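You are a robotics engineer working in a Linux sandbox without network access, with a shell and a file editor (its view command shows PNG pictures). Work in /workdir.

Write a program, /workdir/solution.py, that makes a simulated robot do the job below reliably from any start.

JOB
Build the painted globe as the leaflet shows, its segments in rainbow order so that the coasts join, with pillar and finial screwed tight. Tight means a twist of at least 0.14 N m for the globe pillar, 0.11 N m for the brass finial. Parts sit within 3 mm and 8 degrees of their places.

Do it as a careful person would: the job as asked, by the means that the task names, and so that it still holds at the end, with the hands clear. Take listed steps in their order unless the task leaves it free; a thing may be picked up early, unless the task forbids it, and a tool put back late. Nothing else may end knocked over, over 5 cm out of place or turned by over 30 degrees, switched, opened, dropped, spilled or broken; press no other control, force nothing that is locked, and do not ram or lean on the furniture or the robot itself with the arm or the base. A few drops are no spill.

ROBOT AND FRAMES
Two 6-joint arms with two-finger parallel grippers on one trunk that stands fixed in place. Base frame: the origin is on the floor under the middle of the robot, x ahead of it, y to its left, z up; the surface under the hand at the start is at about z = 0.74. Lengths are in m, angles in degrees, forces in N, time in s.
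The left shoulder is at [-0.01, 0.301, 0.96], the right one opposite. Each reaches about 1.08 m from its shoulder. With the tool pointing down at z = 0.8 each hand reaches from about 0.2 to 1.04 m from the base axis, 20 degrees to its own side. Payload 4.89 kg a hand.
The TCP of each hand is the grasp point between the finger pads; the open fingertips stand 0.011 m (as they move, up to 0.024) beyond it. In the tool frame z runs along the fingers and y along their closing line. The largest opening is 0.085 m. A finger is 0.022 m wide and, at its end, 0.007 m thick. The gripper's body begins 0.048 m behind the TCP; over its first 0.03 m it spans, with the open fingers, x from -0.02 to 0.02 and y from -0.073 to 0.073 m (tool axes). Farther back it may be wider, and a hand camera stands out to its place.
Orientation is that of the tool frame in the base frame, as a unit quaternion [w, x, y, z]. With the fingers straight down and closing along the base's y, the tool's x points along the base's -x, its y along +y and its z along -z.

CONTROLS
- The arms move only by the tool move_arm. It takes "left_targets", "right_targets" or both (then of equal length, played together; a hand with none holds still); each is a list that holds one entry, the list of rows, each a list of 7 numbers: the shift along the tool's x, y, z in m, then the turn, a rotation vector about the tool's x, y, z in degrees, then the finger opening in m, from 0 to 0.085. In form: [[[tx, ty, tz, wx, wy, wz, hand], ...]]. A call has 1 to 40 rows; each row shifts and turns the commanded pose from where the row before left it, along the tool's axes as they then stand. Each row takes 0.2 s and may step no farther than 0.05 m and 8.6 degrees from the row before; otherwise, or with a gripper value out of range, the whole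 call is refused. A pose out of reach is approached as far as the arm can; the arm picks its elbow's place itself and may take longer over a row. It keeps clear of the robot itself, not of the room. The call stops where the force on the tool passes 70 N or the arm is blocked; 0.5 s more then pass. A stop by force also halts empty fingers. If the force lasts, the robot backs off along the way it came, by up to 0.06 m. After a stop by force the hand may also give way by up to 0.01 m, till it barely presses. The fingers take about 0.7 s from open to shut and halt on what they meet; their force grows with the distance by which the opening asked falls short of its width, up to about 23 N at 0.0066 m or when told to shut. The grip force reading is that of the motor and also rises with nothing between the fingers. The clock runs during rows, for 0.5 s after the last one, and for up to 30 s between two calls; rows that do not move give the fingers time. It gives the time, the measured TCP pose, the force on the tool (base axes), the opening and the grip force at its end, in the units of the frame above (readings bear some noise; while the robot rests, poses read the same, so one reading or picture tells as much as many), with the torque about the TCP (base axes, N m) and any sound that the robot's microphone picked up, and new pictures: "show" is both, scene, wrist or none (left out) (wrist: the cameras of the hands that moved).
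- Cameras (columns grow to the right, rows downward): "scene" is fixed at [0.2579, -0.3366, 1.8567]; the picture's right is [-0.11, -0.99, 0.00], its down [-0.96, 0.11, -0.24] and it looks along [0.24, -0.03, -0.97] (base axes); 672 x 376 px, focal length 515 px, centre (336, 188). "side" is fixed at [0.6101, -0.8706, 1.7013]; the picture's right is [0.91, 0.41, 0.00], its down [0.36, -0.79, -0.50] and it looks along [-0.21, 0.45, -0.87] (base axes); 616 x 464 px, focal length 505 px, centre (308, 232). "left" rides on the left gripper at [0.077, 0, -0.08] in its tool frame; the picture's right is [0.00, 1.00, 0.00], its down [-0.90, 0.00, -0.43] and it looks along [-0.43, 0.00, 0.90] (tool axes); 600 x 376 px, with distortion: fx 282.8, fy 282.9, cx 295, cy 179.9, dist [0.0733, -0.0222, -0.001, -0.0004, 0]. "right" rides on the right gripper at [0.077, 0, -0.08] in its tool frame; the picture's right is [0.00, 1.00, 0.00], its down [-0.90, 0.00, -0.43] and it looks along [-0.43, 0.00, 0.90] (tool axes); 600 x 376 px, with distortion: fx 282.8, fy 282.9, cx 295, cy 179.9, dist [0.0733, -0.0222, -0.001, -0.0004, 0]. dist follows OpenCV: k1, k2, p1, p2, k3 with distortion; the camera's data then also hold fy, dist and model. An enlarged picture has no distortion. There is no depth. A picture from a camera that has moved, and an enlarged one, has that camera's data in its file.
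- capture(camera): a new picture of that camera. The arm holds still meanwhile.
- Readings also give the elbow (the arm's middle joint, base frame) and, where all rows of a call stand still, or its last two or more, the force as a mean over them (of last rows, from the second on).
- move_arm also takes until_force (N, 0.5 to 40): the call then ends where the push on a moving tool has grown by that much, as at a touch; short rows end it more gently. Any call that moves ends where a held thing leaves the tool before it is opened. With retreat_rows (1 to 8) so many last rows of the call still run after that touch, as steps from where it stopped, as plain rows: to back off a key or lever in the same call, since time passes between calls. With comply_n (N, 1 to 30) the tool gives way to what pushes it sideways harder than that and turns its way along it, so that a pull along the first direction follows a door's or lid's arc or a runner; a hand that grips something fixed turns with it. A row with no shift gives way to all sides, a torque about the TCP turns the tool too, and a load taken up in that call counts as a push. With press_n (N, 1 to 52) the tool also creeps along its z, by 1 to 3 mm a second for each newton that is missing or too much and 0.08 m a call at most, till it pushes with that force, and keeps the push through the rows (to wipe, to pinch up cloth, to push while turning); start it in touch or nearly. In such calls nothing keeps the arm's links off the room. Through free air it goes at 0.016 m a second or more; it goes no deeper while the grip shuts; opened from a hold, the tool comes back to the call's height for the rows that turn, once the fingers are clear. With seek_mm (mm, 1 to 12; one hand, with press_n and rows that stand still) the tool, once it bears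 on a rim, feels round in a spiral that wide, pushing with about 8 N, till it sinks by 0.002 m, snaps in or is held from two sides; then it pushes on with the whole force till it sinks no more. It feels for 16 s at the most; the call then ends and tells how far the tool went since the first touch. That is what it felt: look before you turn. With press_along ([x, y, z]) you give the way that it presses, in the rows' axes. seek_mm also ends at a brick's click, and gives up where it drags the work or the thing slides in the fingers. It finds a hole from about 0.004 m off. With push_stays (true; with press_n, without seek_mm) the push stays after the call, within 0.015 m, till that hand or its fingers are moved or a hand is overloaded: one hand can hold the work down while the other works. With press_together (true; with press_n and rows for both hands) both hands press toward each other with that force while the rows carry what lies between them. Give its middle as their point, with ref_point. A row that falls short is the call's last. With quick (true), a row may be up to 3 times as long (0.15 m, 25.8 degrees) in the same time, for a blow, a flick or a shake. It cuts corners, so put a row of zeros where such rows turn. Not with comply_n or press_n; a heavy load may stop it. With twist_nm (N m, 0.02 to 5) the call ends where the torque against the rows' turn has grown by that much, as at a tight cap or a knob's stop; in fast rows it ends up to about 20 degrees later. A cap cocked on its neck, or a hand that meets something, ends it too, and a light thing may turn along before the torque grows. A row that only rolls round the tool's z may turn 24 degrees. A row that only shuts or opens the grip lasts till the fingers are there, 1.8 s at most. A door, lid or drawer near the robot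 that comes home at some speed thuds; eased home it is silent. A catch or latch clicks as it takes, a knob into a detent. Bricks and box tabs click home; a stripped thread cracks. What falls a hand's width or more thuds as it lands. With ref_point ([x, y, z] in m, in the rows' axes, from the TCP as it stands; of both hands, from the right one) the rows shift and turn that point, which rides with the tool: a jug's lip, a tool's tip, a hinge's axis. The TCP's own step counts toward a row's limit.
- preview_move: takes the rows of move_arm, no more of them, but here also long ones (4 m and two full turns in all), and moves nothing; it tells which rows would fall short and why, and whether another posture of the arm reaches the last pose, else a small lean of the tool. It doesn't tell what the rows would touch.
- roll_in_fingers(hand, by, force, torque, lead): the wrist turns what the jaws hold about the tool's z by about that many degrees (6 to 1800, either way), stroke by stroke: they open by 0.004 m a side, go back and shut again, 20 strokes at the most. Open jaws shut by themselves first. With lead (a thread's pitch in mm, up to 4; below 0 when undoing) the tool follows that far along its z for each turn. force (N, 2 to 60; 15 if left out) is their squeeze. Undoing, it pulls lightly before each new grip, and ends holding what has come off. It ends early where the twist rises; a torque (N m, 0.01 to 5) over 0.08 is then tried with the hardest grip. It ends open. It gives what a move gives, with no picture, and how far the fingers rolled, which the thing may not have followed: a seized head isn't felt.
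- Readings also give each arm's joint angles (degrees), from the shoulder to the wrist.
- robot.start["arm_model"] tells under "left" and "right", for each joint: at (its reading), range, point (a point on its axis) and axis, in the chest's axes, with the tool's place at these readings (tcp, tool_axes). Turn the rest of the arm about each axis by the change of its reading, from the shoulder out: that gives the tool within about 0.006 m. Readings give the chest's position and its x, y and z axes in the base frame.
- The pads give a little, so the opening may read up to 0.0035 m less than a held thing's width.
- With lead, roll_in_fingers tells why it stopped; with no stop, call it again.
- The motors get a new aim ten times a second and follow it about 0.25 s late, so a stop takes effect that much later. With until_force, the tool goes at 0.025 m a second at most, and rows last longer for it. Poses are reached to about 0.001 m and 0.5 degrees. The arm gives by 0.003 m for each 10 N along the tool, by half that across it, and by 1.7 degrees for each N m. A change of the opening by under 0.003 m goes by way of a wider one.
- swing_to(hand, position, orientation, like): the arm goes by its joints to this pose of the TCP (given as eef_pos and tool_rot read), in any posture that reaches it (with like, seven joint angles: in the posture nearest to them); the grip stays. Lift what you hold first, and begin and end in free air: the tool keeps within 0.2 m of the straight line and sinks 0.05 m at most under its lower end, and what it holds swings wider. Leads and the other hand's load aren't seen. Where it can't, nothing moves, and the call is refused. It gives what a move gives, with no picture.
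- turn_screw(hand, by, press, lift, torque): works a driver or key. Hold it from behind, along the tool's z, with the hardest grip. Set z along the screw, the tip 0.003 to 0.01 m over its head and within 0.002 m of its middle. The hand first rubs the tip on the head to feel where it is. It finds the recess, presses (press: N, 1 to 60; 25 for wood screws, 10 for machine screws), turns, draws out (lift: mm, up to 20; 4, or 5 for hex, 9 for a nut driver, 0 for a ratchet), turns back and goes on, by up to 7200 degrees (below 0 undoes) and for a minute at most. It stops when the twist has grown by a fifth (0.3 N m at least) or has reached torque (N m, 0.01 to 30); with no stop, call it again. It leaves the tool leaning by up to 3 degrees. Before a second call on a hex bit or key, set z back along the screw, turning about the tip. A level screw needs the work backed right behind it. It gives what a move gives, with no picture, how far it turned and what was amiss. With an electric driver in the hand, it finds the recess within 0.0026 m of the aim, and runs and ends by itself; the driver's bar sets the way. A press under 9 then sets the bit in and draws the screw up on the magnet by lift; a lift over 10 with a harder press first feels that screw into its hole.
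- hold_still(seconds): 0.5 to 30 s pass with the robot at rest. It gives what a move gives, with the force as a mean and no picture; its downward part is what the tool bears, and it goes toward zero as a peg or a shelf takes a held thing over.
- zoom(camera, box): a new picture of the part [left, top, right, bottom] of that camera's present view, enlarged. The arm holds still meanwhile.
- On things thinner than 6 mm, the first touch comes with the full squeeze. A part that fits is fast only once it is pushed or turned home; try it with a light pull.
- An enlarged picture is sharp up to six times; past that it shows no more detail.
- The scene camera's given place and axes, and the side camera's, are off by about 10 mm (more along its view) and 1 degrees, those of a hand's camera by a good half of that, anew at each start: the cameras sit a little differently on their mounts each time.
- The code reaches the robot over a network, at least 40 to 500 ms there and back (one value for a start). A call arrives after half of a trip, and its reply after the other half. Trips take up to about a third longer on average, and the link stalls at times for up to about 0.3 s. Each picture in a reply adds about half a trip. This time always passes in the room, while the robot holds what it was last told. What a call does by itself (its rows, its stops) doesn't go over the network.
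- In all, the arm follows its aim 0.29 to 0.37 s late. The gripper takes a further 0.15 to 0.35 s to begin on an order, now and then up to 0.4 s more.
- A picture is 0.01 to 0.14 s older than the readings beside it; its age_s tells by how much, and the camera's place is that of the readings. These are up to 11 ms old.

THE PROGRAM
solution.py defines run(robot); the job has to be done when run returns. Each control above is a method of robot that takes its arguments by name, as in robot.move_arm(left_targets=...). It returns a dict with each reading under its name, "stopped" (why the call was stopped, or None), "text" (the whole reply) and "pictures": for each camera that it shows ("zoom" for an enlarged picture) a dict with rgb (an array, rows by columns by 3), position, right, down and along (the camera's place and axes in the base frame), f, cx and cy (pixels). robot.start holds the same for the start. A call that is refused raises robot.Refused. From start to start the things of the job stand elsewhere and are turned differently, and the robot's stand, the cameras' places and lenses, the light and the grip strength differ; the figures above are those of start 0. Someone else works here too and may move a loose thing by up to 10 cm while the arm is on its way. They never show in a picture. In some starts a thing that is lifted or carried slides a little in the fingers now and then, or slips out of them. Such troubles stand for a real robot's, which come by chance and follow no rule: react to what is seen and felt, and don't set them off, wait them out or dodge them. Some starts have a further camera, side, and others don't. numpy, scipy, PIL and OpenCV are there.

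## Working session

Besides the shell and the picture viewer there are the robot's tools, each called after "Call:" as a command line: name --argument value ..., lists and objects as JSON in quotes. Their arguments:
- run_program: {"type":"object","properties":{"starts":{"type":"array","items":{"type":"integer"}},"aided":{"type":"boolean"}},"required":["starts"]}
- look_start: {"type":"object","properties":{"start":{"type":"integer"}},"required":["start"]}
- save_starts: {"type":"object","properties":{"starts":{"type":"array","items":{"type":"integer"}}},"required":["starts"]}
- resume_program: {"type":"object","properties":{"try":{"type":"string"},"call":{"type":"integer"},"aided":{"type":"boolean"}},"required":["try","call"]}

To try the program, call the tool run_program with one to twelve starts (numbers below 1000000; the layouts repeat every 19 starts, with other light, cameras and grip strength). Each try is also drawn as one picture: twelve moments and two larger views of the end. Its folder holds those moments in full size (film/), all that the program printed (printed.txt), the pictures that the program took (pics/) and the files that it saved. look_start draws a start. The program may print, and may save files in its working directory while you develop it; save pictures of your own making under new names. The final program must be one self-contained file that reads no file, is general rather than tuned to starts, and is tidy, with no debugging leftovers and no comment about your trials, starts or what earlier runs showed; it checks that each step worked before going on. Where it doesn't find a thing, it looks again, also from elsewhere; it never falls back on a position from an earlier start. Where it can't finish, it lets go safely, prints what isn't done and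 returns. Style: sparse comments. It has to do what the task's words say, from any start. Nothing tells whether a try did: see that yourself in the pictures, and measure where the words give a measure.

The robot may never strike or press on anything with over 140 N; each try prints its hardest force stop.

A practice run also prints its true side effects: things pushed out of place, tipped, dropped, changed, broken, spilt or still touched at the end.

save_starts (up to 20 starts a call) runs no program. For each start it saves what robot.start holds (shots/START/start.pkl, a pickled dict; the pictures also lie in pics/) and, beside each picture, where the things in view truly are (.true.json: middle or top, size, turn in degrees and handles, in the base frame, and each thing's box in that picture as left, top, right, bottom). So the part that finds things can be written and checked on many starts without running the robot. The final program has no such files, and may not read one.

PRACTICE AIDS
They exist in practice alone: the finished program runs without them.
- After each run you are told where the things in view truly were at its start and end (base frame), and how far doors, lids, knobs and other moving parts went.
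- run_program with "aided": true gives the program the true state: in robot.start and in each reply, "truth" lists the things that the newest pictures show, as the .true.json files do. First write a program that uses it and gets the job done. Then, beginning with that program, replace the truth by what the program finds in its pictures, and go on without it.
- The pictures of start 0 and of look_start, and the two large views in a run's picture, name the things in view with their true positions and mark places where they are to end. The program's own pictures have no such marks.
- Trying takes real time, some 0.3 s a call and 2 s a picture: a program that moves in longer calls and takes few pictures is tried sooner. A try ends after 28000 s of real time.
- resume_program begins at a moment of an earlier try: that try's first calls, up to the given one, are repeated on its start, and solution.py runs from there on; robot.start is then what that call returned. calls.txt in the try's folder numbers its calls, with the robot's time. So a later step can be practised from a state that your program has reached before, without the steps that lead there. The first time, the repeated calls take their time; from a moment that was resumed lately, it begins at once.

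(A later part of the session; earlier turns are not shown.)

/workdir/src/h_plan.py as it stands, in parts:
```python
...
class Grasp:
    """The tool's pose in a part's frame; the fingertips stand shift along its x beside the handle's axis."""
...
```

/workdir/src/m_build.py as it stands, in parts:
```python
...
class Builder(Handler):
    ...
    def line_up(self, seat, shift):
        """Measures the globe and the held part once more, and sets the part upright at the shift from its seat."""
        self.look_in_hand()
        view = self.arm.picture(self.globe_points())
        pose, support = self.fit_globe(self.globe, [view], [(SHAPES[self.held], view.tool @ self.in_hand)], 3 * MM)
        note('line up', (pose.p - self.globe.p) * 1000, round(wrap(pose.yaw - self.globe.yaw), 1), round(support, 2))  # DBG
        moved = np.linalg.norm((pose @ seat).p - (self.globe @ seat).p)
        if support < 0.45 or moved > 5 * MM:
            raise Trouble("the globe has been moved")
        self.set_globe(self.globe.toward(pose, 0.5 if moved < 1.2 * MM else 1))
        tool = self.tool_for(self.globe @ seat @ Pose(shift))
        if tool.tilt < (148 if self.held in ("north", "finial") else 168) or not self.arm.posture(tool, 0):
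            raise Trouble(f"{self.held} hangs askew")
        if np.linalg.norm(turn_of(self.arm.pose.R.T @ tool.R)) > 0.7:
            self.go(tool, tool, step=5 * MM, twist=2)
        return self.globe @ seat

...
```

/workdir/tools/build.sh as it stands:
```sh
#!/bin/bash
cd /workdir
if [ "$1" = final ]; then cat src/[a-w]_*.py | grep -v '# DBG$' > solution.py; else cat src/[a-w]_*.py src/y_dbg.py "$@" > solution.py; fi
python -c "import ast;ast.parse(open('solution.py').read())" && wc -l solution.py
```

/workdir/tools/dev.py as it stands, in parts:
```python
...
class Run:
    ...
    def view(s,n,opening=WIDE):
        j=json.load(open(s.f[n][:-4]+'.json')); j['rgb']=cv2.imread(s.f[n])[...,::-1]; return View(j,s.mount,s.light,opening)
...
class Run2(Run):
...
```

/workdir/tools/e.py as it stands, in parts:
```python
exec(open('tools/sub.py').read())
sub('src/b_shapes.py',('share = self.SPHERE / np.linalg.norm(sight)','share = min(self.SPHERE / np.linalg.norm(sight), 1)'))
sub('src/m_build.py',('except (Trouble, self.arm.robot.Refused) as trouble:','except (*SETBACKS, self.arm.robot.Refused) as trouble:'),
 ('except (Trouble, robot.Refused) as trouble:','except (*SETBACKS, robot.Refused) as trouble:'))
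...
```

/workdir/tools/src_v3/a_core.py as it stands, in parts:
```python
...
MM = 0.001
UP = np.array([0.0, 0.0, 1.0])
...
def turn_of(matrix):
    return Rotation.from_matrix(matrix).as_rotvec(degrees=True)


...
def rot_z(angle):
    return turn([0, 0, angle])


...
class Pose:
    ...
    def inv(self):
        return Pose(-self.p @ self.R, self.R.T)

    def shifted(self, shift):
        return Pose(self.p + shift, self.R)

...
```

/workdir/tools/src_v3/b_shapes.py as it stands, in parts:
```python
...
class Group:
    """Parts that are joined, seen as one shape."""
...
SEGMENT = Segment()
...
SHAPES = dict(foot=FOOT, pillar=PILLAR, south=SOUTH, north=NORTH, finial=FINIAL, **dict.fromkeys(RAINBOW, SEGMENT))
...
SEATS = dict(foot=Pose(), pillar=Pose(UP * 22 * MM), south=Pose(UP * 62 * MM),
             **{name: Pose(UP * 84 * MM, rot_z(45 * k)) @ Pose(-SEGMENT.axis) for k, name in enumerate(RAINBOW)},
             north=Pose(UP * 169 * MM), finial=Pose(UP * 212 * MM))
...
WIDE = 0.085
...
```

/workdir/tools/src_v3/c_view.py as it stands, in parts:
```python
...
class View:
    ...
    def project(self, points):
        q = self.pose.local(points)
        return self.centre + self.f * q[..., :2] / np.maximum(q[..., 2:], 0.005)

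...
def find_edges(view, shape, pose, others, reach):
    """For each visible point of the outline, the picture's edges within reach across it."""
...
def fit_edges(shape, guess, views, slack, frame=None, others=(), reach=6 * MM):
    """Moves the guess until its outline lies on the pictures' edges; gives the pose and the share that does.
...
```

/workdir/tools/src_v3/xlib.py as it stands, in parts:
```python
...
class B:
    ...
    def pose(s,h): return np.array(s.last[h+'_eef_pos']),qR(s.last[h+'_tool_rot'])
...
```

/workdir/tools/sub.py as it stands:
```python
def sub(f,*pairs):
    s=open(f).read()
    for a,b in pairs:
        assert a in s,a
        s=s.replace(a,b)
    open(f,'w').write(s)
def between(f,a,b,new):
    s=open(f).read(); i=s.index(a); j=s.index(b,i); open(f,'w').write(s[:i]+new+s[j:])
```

Call:
resume_program --try "033_start114" --call 597

```text
start 114: the program ran to its end; ended at 1368 s after 99 calls; force stops 0; side effects: none; picture: runs/036_start114/film.png
truly, at the start (base frame, m): weighted globe foot middle [0.543, -0.27, 0.757], turned 86.0 degrees; south cap middle [0.389, -0.166, 0.793], turned 9.0 degrees; red globe segment middle [0.797, -0.015, 0.771], turned 22.0 degrees; orange globe segment middle [0.685, -0.66, 0.79], turned 39.0 degrees; yellow globe segment middle [0.375, -0.305, 0.79], turned 90.0 degrees; green globe segment middle [0.66, 0.062, 0.755], turned -146.0 degrees; teal globe segment middle [0.43, -0.652, 0.79], turned 77.0 degrees; blue globe segment middle [0.419, -0.059, 0.799], turned 177.0 degrees; purple globe segment middle [0.335, 0.033, 0.79], turned -58.0 degrees; pink globe segment middle [0.536, -0.666, 0.79], turned -74.0 degrees; north cap middle [0.403, -0.436, 0.761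], turned -87.0 degrees; globe pillar middle [0.473, 0.039, 0.84], turned -34.0 degrees; brass finial middle [0.573, -0.143, 0.754], turned -143.0 degrees; drying board middle [0.497, -0.55, 0.749], turned -90.0 degrees; drying board middle [0.497, -0.05, 0.749], turned -90.0 degrees; green tree wheel middle [0.512, 0.15, 0.748], turned -163.0 degrees
truly, at the end (base frame, m): weighted globe foot middle [0.557, -0.256, 0.757], turned 53.0 degrees; south cap middle [0.557, -0.256, 0.855], turned 2.0 degrees; red globe segment middle [0.53, -0.285, 0.874], turned -132.0 degrees; orange globe segment middle [0.559, -0.296, 0.874], turned -87.0 degrees; yellow globe segment middle [0.586, -0.283, 0.874], turned -42.0 degrees; green globe segment middle [0.597, -0.255, 0.874], turned 3.0 degrees; teal globe segment middle [0.584, -0.227, 0.874], turned 49.0 degrees; blue globe segment middle [0.555, -0.217, 0.874], turned 93.0 degrees; purple globe segment middle [0.335, 0.033, 0.79], turned -58.0 degrees; pink globe segment middle [0.536, -0.666, 0.79], turned -74.0 degrees; north cap middle [0.403, -0.436, 0.761], turned -87.0 degrees; globe pillar middle [0.557, -0.256, 0.862], turned -60.0 degrees; brass finial middle [0.573, -0.143, 0.754], turned -143.0 degrees; drying board middle [0.497, -0.05, 0.749], turned -90.0 degrees; black spacer middle [0.427, 0.13, 0.744], turned -180.0 degrees
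The globe is built.
```

```bash
cd /workdir && cut -c1-170 runs/036_start114/log.txt | tail -50
```

```text
[40 1243s] leaflet 740 7 0.81 [ 811.68 -304.06] 11.5
[40 1243s] leaflet 357 7 0.91 [790.81 279.95] -0.1
[40 1243s] survey 18 1516 [-2.92  8.47  6.13] [-0.12  0.13 -0.23]
[40 1243s]   north [([0.402, -0.436, 0.739], 0, 0.9), ([0.557, -0.257, 0.908], 0, 0.07)]
[40 1243s]   blue [([0.43, -0.06, 0.747], 1, 0.79), ([0.429, -0.059, 0.747], 1, 0.78)]
[40 1243s]   purple [([0.328, 0.042, 0.739], 0, 0.85), ([0.383, -0.074, 0.789], 99, 0.19)]
[40 1243s]   pink [([0.533, -0.657, 0.738], 0, 0.79), ([0.53, -0.263, 0.823], 3, 0.0)]
[40 1243s]   finial [([0.573, -0.143, 0.739], 1, 0.57), ([0.396, 0.299, 0.741], 0, 0.51)]
[49 1277s]   choose finial [([0.573, -0.144, 0.739], 1, 0.77), ([0.573, -0.144, 0.739], 0, 0.78), ([0.572, -0.151, 0.753], 128, 0.37)]
[58 1292s] globe [-0.27 -0.13 -0.21] -0.2 0.74 [ 556.83 -257.18  738.84] -132.4
[58 1292s] tops [0.85, 0.85, 0.77, 0.84, 0.77]
[67 1307s] locate blue 3 0.82 [428.87 -59.88 748.57] 0.1
[70 1313s] hover blue [ 0.34  0.34 -0.23] 0.97 lean 0 contact 0.0105 0.0248
[72 1318s] grip 0.011 [0.  0.2 0.2] [ 0.93  0.83 -0.22]
[77 1329s] in hand blue [-1.06  0.21  0.06] [-0.24 -0.23 -0.22] 0.99 (0, 0)
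[78 1329s] line up [0.6  0.29 0.  ] -0.0 0.89
[83 1341s] sink -0.4 [ 0.01  0.2  -1.  ] [-0.45 -0.98  0.9 ] [ 0.2  -0.49]
[97 1364s] globe [-0.3   0.12  0.  ] 0.3 0.77 [ 556.83 -256.91  739.7 ] -132.1
[97 1364s] tops [0.8, 0.85, 0.75, 0.84, 0.79]
[97 1364s] inspect blue [ 0.45 -0.05  0.02] [0.12 0.19 0.23] 0.94
The globe is built.
```

```bash
cd /workdir && export OMP_NUM_THREADS=1 OPENBLAS_NUM_THREADS=1 && cat > /tmp/a.py <<'E'
exec(open('tools/dev.py').read())
r=Run2('033_start114'); print(r.mount.p*1000,turn_of(r.mount.R))
G=Pose([.5570,-.2569,.7397],rot_z(-132.1)); seat=G@SEATS['blue']
def show(r,n):
    v=r.view(n,.011); t=seat.inv()@v.tool
    ih=Grasp(SEGMENT,0,0,6.5*MM,SEGMENT.level,0).pose.inv() if abs(t.yaw)>90 else Grasp(SEGMENT,180,0,-6.5*MM,SEGMENT.level,0).pose.inv()
    pads=v.tool@Pose(UP*.017); p,s=fit_edges(SEGMENT,v.tool@ih,[v],[2.5, 0.4, 5, 0.7, 4, 4],pads); o=seat.inv()@p
    print(n,t.p*1000,round(t.yaw,1),round(t.tilt,1),'part',o.p*1000,turn_of(o.R),round(s,2))
for n in r.z:
    if 610<n<900 and n+1 in r.z: show(r,n)
r2=Run('036_start114'); show(r2,[n for n in r2.z if n+1 in r2.z][-1])
E
python /tmp/a.py; awk '$1>=616 && $1<=690 {printf "%s:%s:%s ", $1, $2, substr($NF,1,1)}' runs/033_start114/calls.txt
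```

```text
[-3.04  8.38  5.97] [-0.13  0.15 -0.24]
616 [ 39.53  -2.95 148.08] -0.1 179.7 part [31.92 -2.52 38.43] [ 0.29  0.17 -0.  ] 0.98
624 [ 39.02  -1.96 148.23] -0.1 179.7 part [31.33 -1.42 38.52] [ 0.35  0.2  -0.04] 0.98
638 [ 40.47  -3.33 147.63] -0.1 179.7 part [32.56 -2.94 37.95] [ 0.25  0.35 -0.04] 0.98
651 [ 39.86  -2.79 148.36] -0.1 179.7 part [31.77 -2.24 38.77] [ 0.36  0.46 -0.04] 0.99
662 [ 39.64  -1.87 147.94] -0.6 179.7 part [32.03 -2.31 38.27] [-0.2   0.22 -0.53] 0.99
670 [ 40.51  -2.57 149.05] -0.6 179.6 part [32.94 -3.12 39.38] [-0.27  0.19 -0.54] 0.99
679 [ 39.64  -2.33 146.93] -0.6 179.6 part [32.26 -2.89 37.29] [-0.26  0.07 -0.53] 0.99
687 [ 40.73  -2.14 149.84] -0.6 179.7 part [33.32 -2.59 40.21] [-0.2   0.09 -0.53] 0.99
795 [ 36.09  -0.55 148.91] -1.2 179.9 part [29.17 -0.34 37.45] [ 0.12 -0.13 -1.3 ] 0.99
808 [ 39.78  -3.21 151.29] -1.2 179.9 part [32.64 -2.99 39.85] [ 0.11  0.01 -1.3 ] 0.99
821 [ 39.77  -3.91 149.36] -1.2 179.9 part [32.53 -3.57 37.94] [ 0.17  0.08 -1.31] 0.97
830 [ 40.99  -3.48 151.77] -1.2 179.9 part [33.5  -3.15 40.36] [ 0.17  0.23 -1.33] 0.99
844 [ 40.71  -3.06 149.87] -1.2 179.9 part [32.99 -2.77 38.47] [ 0.15  0.37 -1.35] 0.99
857 [ 41.31  -3.1  151.17] -1.2 179.9 part [33.33 -2.81 39.77] [ 0.14  0.54 -1.39] 0.99
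897 [ 20.02  43.   148.96] 43.3 179.7 part [14.33 35.82 37.17] [-0.63 -0.32 43.42] 0.98
616:1213.9:z 617:1214.5:z 618:1217.3:m 619:1219.4:m 620:1222.5:m 621:1224.3:m 622:1225.4:m 623:1228.0:m 624:1228.3:z 625:1228.9:z 626:1231.7:m 627:1233.8:m 628:1235.2:m 629:1236.5:m 630:1237.8:m 631:1239.2:m 632:1240.6:m 633:1243.8:m 634:1246.5:m 635:1248.2:m 636:1249.4:m 637:1251.9:m 638:1252.3:z 639:1252.8:z 640:1255.6:m 641:1257.2:m 642:1258.5:m 643:1259.9:m 644:1261.2:m 645:1262.6:m 646:1263.9:m 647:1267.3:m 648:1269.0:m 649:1270.2:m 650:1272.7:m 651:1273.0:z 652:1273.6:z 653:1275.8:m 654:1278.3:m 655:1280.5:m 656:1281.8:m 657:1283.1:m 658:1286.2:m 659:1288.0:m 660:1289.2:m 661:1291.7:m 662:1292.1:z 663:1292.7:z 664:1295.5:m 665:1297.6:m 666:1300.9:m 667:1302.7:m 668:1303.8:m 669:1306.5:m 670:1306.9:z 671:1307.5:z 672:1310.3:m 673:1312.4:m 674:1313.8:m 675:1317.1:m 676:1318.8:m 677:1320.0:m 678:1322.7:m 679:1323.0:z 680:1323.7:z 681:1326.5:m 682:1328.6:m 683:1332.0:m 684:1333.7:m 685:1334.9:m 686:1337.6:m 687:1337.9:z 688:1338.5:z 689:1341.3:m 690:1343.4:m Traceback (most recent call last):
  File "/tmp/a.py", line 11, in <module>
    r2=Run('036_start114'); show(r2,[n for n in r2.z if n+1 in r2.z][-1])
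                            ~~~~^^^^^^^^^^^^^^^^^^^^^^^^^^^^^^^^^^^^^^^^^
  File "/tmp/a.py", line 5, in show
    v=r.view(n,.011); t=seat.inv()@v.tool
  File "<string>", line 45, in view
KeyError: 674
```

```bash
cd /workdir && export OMP_NUM_THREADS=1 OPENBLAS_NUM_THREADS=1 && cat > /tmp/a.py <<'E'
exec(open('tools/dev.py').read())
r=Run2('033_start114')
G=Pose([.5570,-.2569,.7392],rot_z(-132.1)); seat=G@SEATS['blue']
group = Group([(SHAPES[name], SEATS[name]) for name in list(SEATS)[:8]]); ims=[]
for n in (616,624,795,808):
    v=r.view(n,.011); ih=Grasp(SEGMENT,180,0,-6.5*MM,SEGMENT.level,0).pose.inv()
    pads=v.tool@Pose(UP*.017); p,s=fit_edges(SEGMENT,v.tool@ih,[v],[2.5, 0.4, 5, 0.7, 4, 4],pads)
    v=r.view(n+1,.011)
    for dy in (0,-1.3):
      for slack,reach in (([5,5,0,0,0,.5],3*MM),([1,1,0,0,0,.5],3*MM),([.5,.5,0,0,0,.5],1.5*MM),([5,5,0,0,0,.5],1.2*MM)):
        g,s=fit_edges(group,G@Pose(R=rot_z(dy)),[v],slack,others=[(SEGMENT,p)],reach=reach); print(n,dy,slack[0],reach,(g.p-G.p)*1000,round(g.yaw,1),round(s,2))
        if n==795 and slack[0]!=1 and not dy:
            im=cv2.resize(v.rgb[...,::-1],None,fx=2,fy=2); e=find_edges(v,group,g,[(SEGMENT,p)],MM)
            for a in (v.project(g(e[0]))+.5)*2: cv2.circle(im,tuple(a.astype(int)),1,(0,255,0),-1)
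            ims.append(im[:,300:900])
cv2.imwrite('o.png',np.hstack(ims))
E
python /tmp/a.py
```

```text
616 0 5 0.003 [0.05 0.56 0.  ] -132.5 0.92
616 0 1 0.003 [0.05 0.53 0.  ] -132.5 0.92
616 0 0.5 0.0015 [0.07 0.42 0.  ] -132.5 0.92
616 0 5 0.0012 [0.05 0.56 0.  ] -132.5 0.91
616 -1.3 5 0.003 [0.1  0.51 0.  ] -133.0 0.89
616 -1.3 1 0.003 [0.11 0.46 0.  ] -133.0 0.9
616 -1.3 0.5 0.0015 [0.12 0.38 0.  ] -133.0 0.89
616 -1.3 5 0.0012 [0.1  0.51 0.  ] -133.0 0.9
624 0 5 0.003 [0.48 0.56 0.  ] -132.4 0.87
624 0 1 0.003 [0.48 0.51 0.  ] -132.4 0.86
624 0 0.5 0.0015 [0.49 0.41 0.  ] -132.4 0.87
624 0 5 0.0012 [0.49 0.56 0.  ] -132.4 0.87
624 -1.3 5 0.003 [0.54 0.46 0.  ] -133.0 0.86
624 -1.3 1 0.003 [0.55 0.42 0.  ] -133.0 0.86
624 -1.3 0.5 0.0015 [0.54 0.35 0.  ] -133.0 0.86
624 -1.3 5 0.0012 [0.55 0.47 0.  ] -133.0 0.86
795 0 5 0.003 [0.38 1.28 0.  ] -132.1 0.75
795 0 1 0.003 [0.38 1.18 0.  ] -132.1 0.76
795 0 0.5 0.0015 [0.39 0.92 0.  ] -132.2 0.73
795 0 5 0.0012 [0.38 1.29 0.  ] -132.1 0.76
795 -1.3 5 0.003 [0.45 0.99 0.  ] -133.2 0.71
795 -1.3 1 0.003 [0.45 0.92 0.  ] -133.2 0.72
795 -1.3 0.5 0.0015 [0.43 0.76 0.  ] -133.2 0.69
795 -1.3 5 0.0012 [0.45 0.99 0.  ] -133.2 0.72
808 0 5 0.003 [0.15 0.9  0.  ] -132.8 0.79
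808 0 1 0.003 [0.15 0.79 0.  ] -132.8 0.78
808 0 0.5 0.0015 [0.12 0.41 0.  ] -132.8 0.75
808 0 5 0.0012 [0.14 0.89 0.  ] -132.8 0.79
808 -1.3 5 0.003 [0.24 0.85 0.  ] -133.5 0.84
808 -1.3 1 0.003 [0.25 0.74 0.  ] -133.5 0.82
808 -1.3 0.5 0.0015 [0.23 0.48 0.  ] -133.5 0.76
808 -1.3 5 0.0012 [0.24 0.82 0.  ] -133.5 0.83
```

View /workdir/o.png

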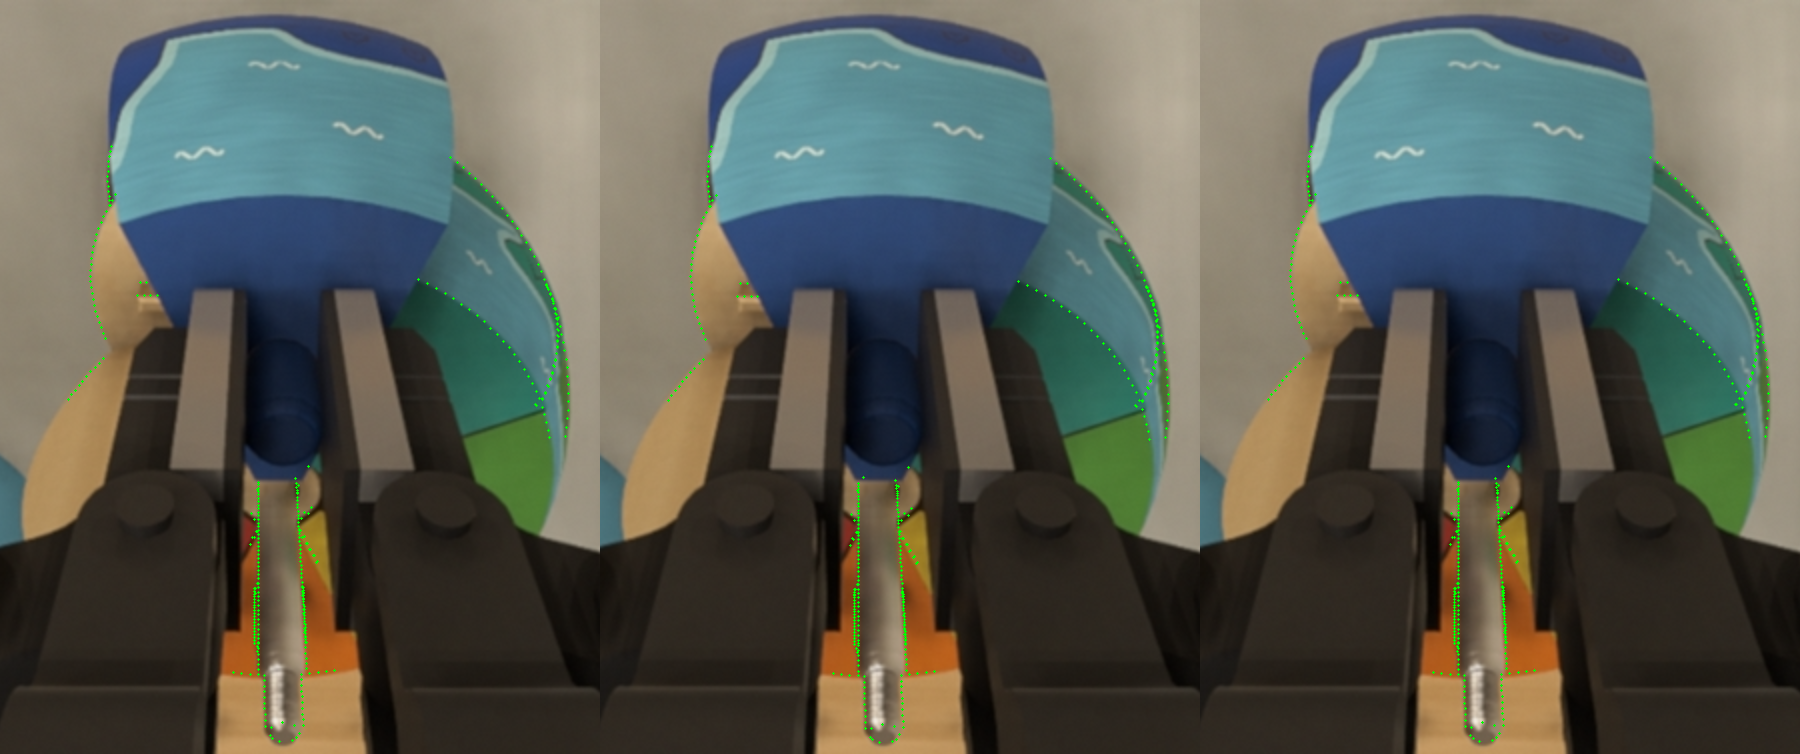

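```bash
cd /workdir && export OMP_NUM_THREADS=1 OPENBLAS_NUM_THREADS=1 && cat > /tmp/a.py <<'E'
exec(open('tools/dev.py').read())
r=Run2('033_start114')
G=Pose([.5570,-.2569,.7392],rot_z(-132.1)); seat=G@SEATS['blue']
print([n for n in r.z if 857<n<960])
for k,ns in ((8,(591,594,597)),(8,(740,743,746)),(8,(765,768,771)),(8,(858,)),(9,(871,874,877))):
    group = Group([(SHAPES[name], SEATS[name]) for name in list(SEATS)[:k]])
    if not all(n in r.z for n in ns): print('no',ns,[n for n in r.z if abs(n-ns[0])<12]); continue
    V=[r.view(n,WIDE if len(ns)>1 else .011) for n in ns]
    for dz,sl in ((0,3),(0,0),(2,0),(-2,0)):
        g,s=fit_edges(group,G.shifted(UP*dz*MM),V,[5,5,sl,0,0,8],reach=10*MM); print(ns,dz,(g.p-G.p)*1000,round(g.yaw,1),round(s,2))
    g,s=fit_edges(group,G,V,[5,5,3,3,3,8],reach=10*MM); print('  free',(g.p-G.p)*1000,turn_of(g.R@G.R.T),round(s,2))
E
python /tmp/a.py
```

```text
[858, 871, 874, 877, 880, 883, 886, 889, 897, 898, 910, 913, 916, 919, 922, 925, 928, 935, 936, 948, 951, 954, 957]
(591, 594, 597) 0 [-0.14 -0.04 -0.15] -132.2 0.76
(591, 594, 597) 0 [-0.16 -0.02  0.  ] -132.2 0.76
(591, 594, 597) 2 [-0.43  0.33  2.  ] -131.6 0.57
(591, 594, 597) -2 [-0.07  0.02 -2.  ] -132.1 0.59
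  free [-0.24  0.6  -0.09] [ 0.26  0.03 -0.02] 0.77
(740, 743, 746) 0 [ 0.67 -0.09  0.01] -133.4 0.91
(740, 743, 746) 0 [ 0.65 -0.1   0.  ] -133.4 0.92
(740, 743, 746) 2 [1.4  0.61 2.  ] -133.1 0.57
(740, 743, 746) -2 [-0.06 -0.63 -2.  ] -133.8 0.56
  free [ 0.91 -0.44 -0.06] [-0.36 -0.12 -1.5 ] 0.93
no (765, 768, 771) [764, 767, 770, 773, 776]
(858,) 0 [0.17 1.81 1.18] -133.3 0.52
(858,) 0 [0.21 1.3  0.  ] -133.3 0.49
(858,) 2 [0.14 2.1  2.  ] -133.3 0.5
(858,) -2 [ 0.16  1.02 -2.  ] -133.1 0.42
  free [0.62 2.7  1.23] [ 0.47 -0.14 -1.19] 0.51
(871, 874, 877) 0 [ 0.3   0.23 -0.22] -134.0 0.73
(871, 874, 877) 0 [0.26 0.25 0.  ] -134.0 0.73
(871, 874, 877) 2 [-0.04  0.34  2.  ] -134.0 0.57
(871, 874, 877) -2 [ 0.54  0.26 -2.  ] -133.9 0.59
  free [-0.04  0.5  -0.16] [ 0.1   0.13 -1.89] 0.74
```

```bash
cd /workdir && python - <<'E'
exec(open('tools/sub.py').read())
sub('src/m_build.py',("round(support, 2))  # DBG\n        moved =","round(support, 2), pose.p * 1000, 'cam-pose', (view.tool.p - self.arm.pose.p) * 1000, 'aim', (self.arm.aim.p - self.arm.pose.p) * 1000)  # DBG\n        moved ="))
E
bash tools/build.sh
```

```text
1916 solution.py
```

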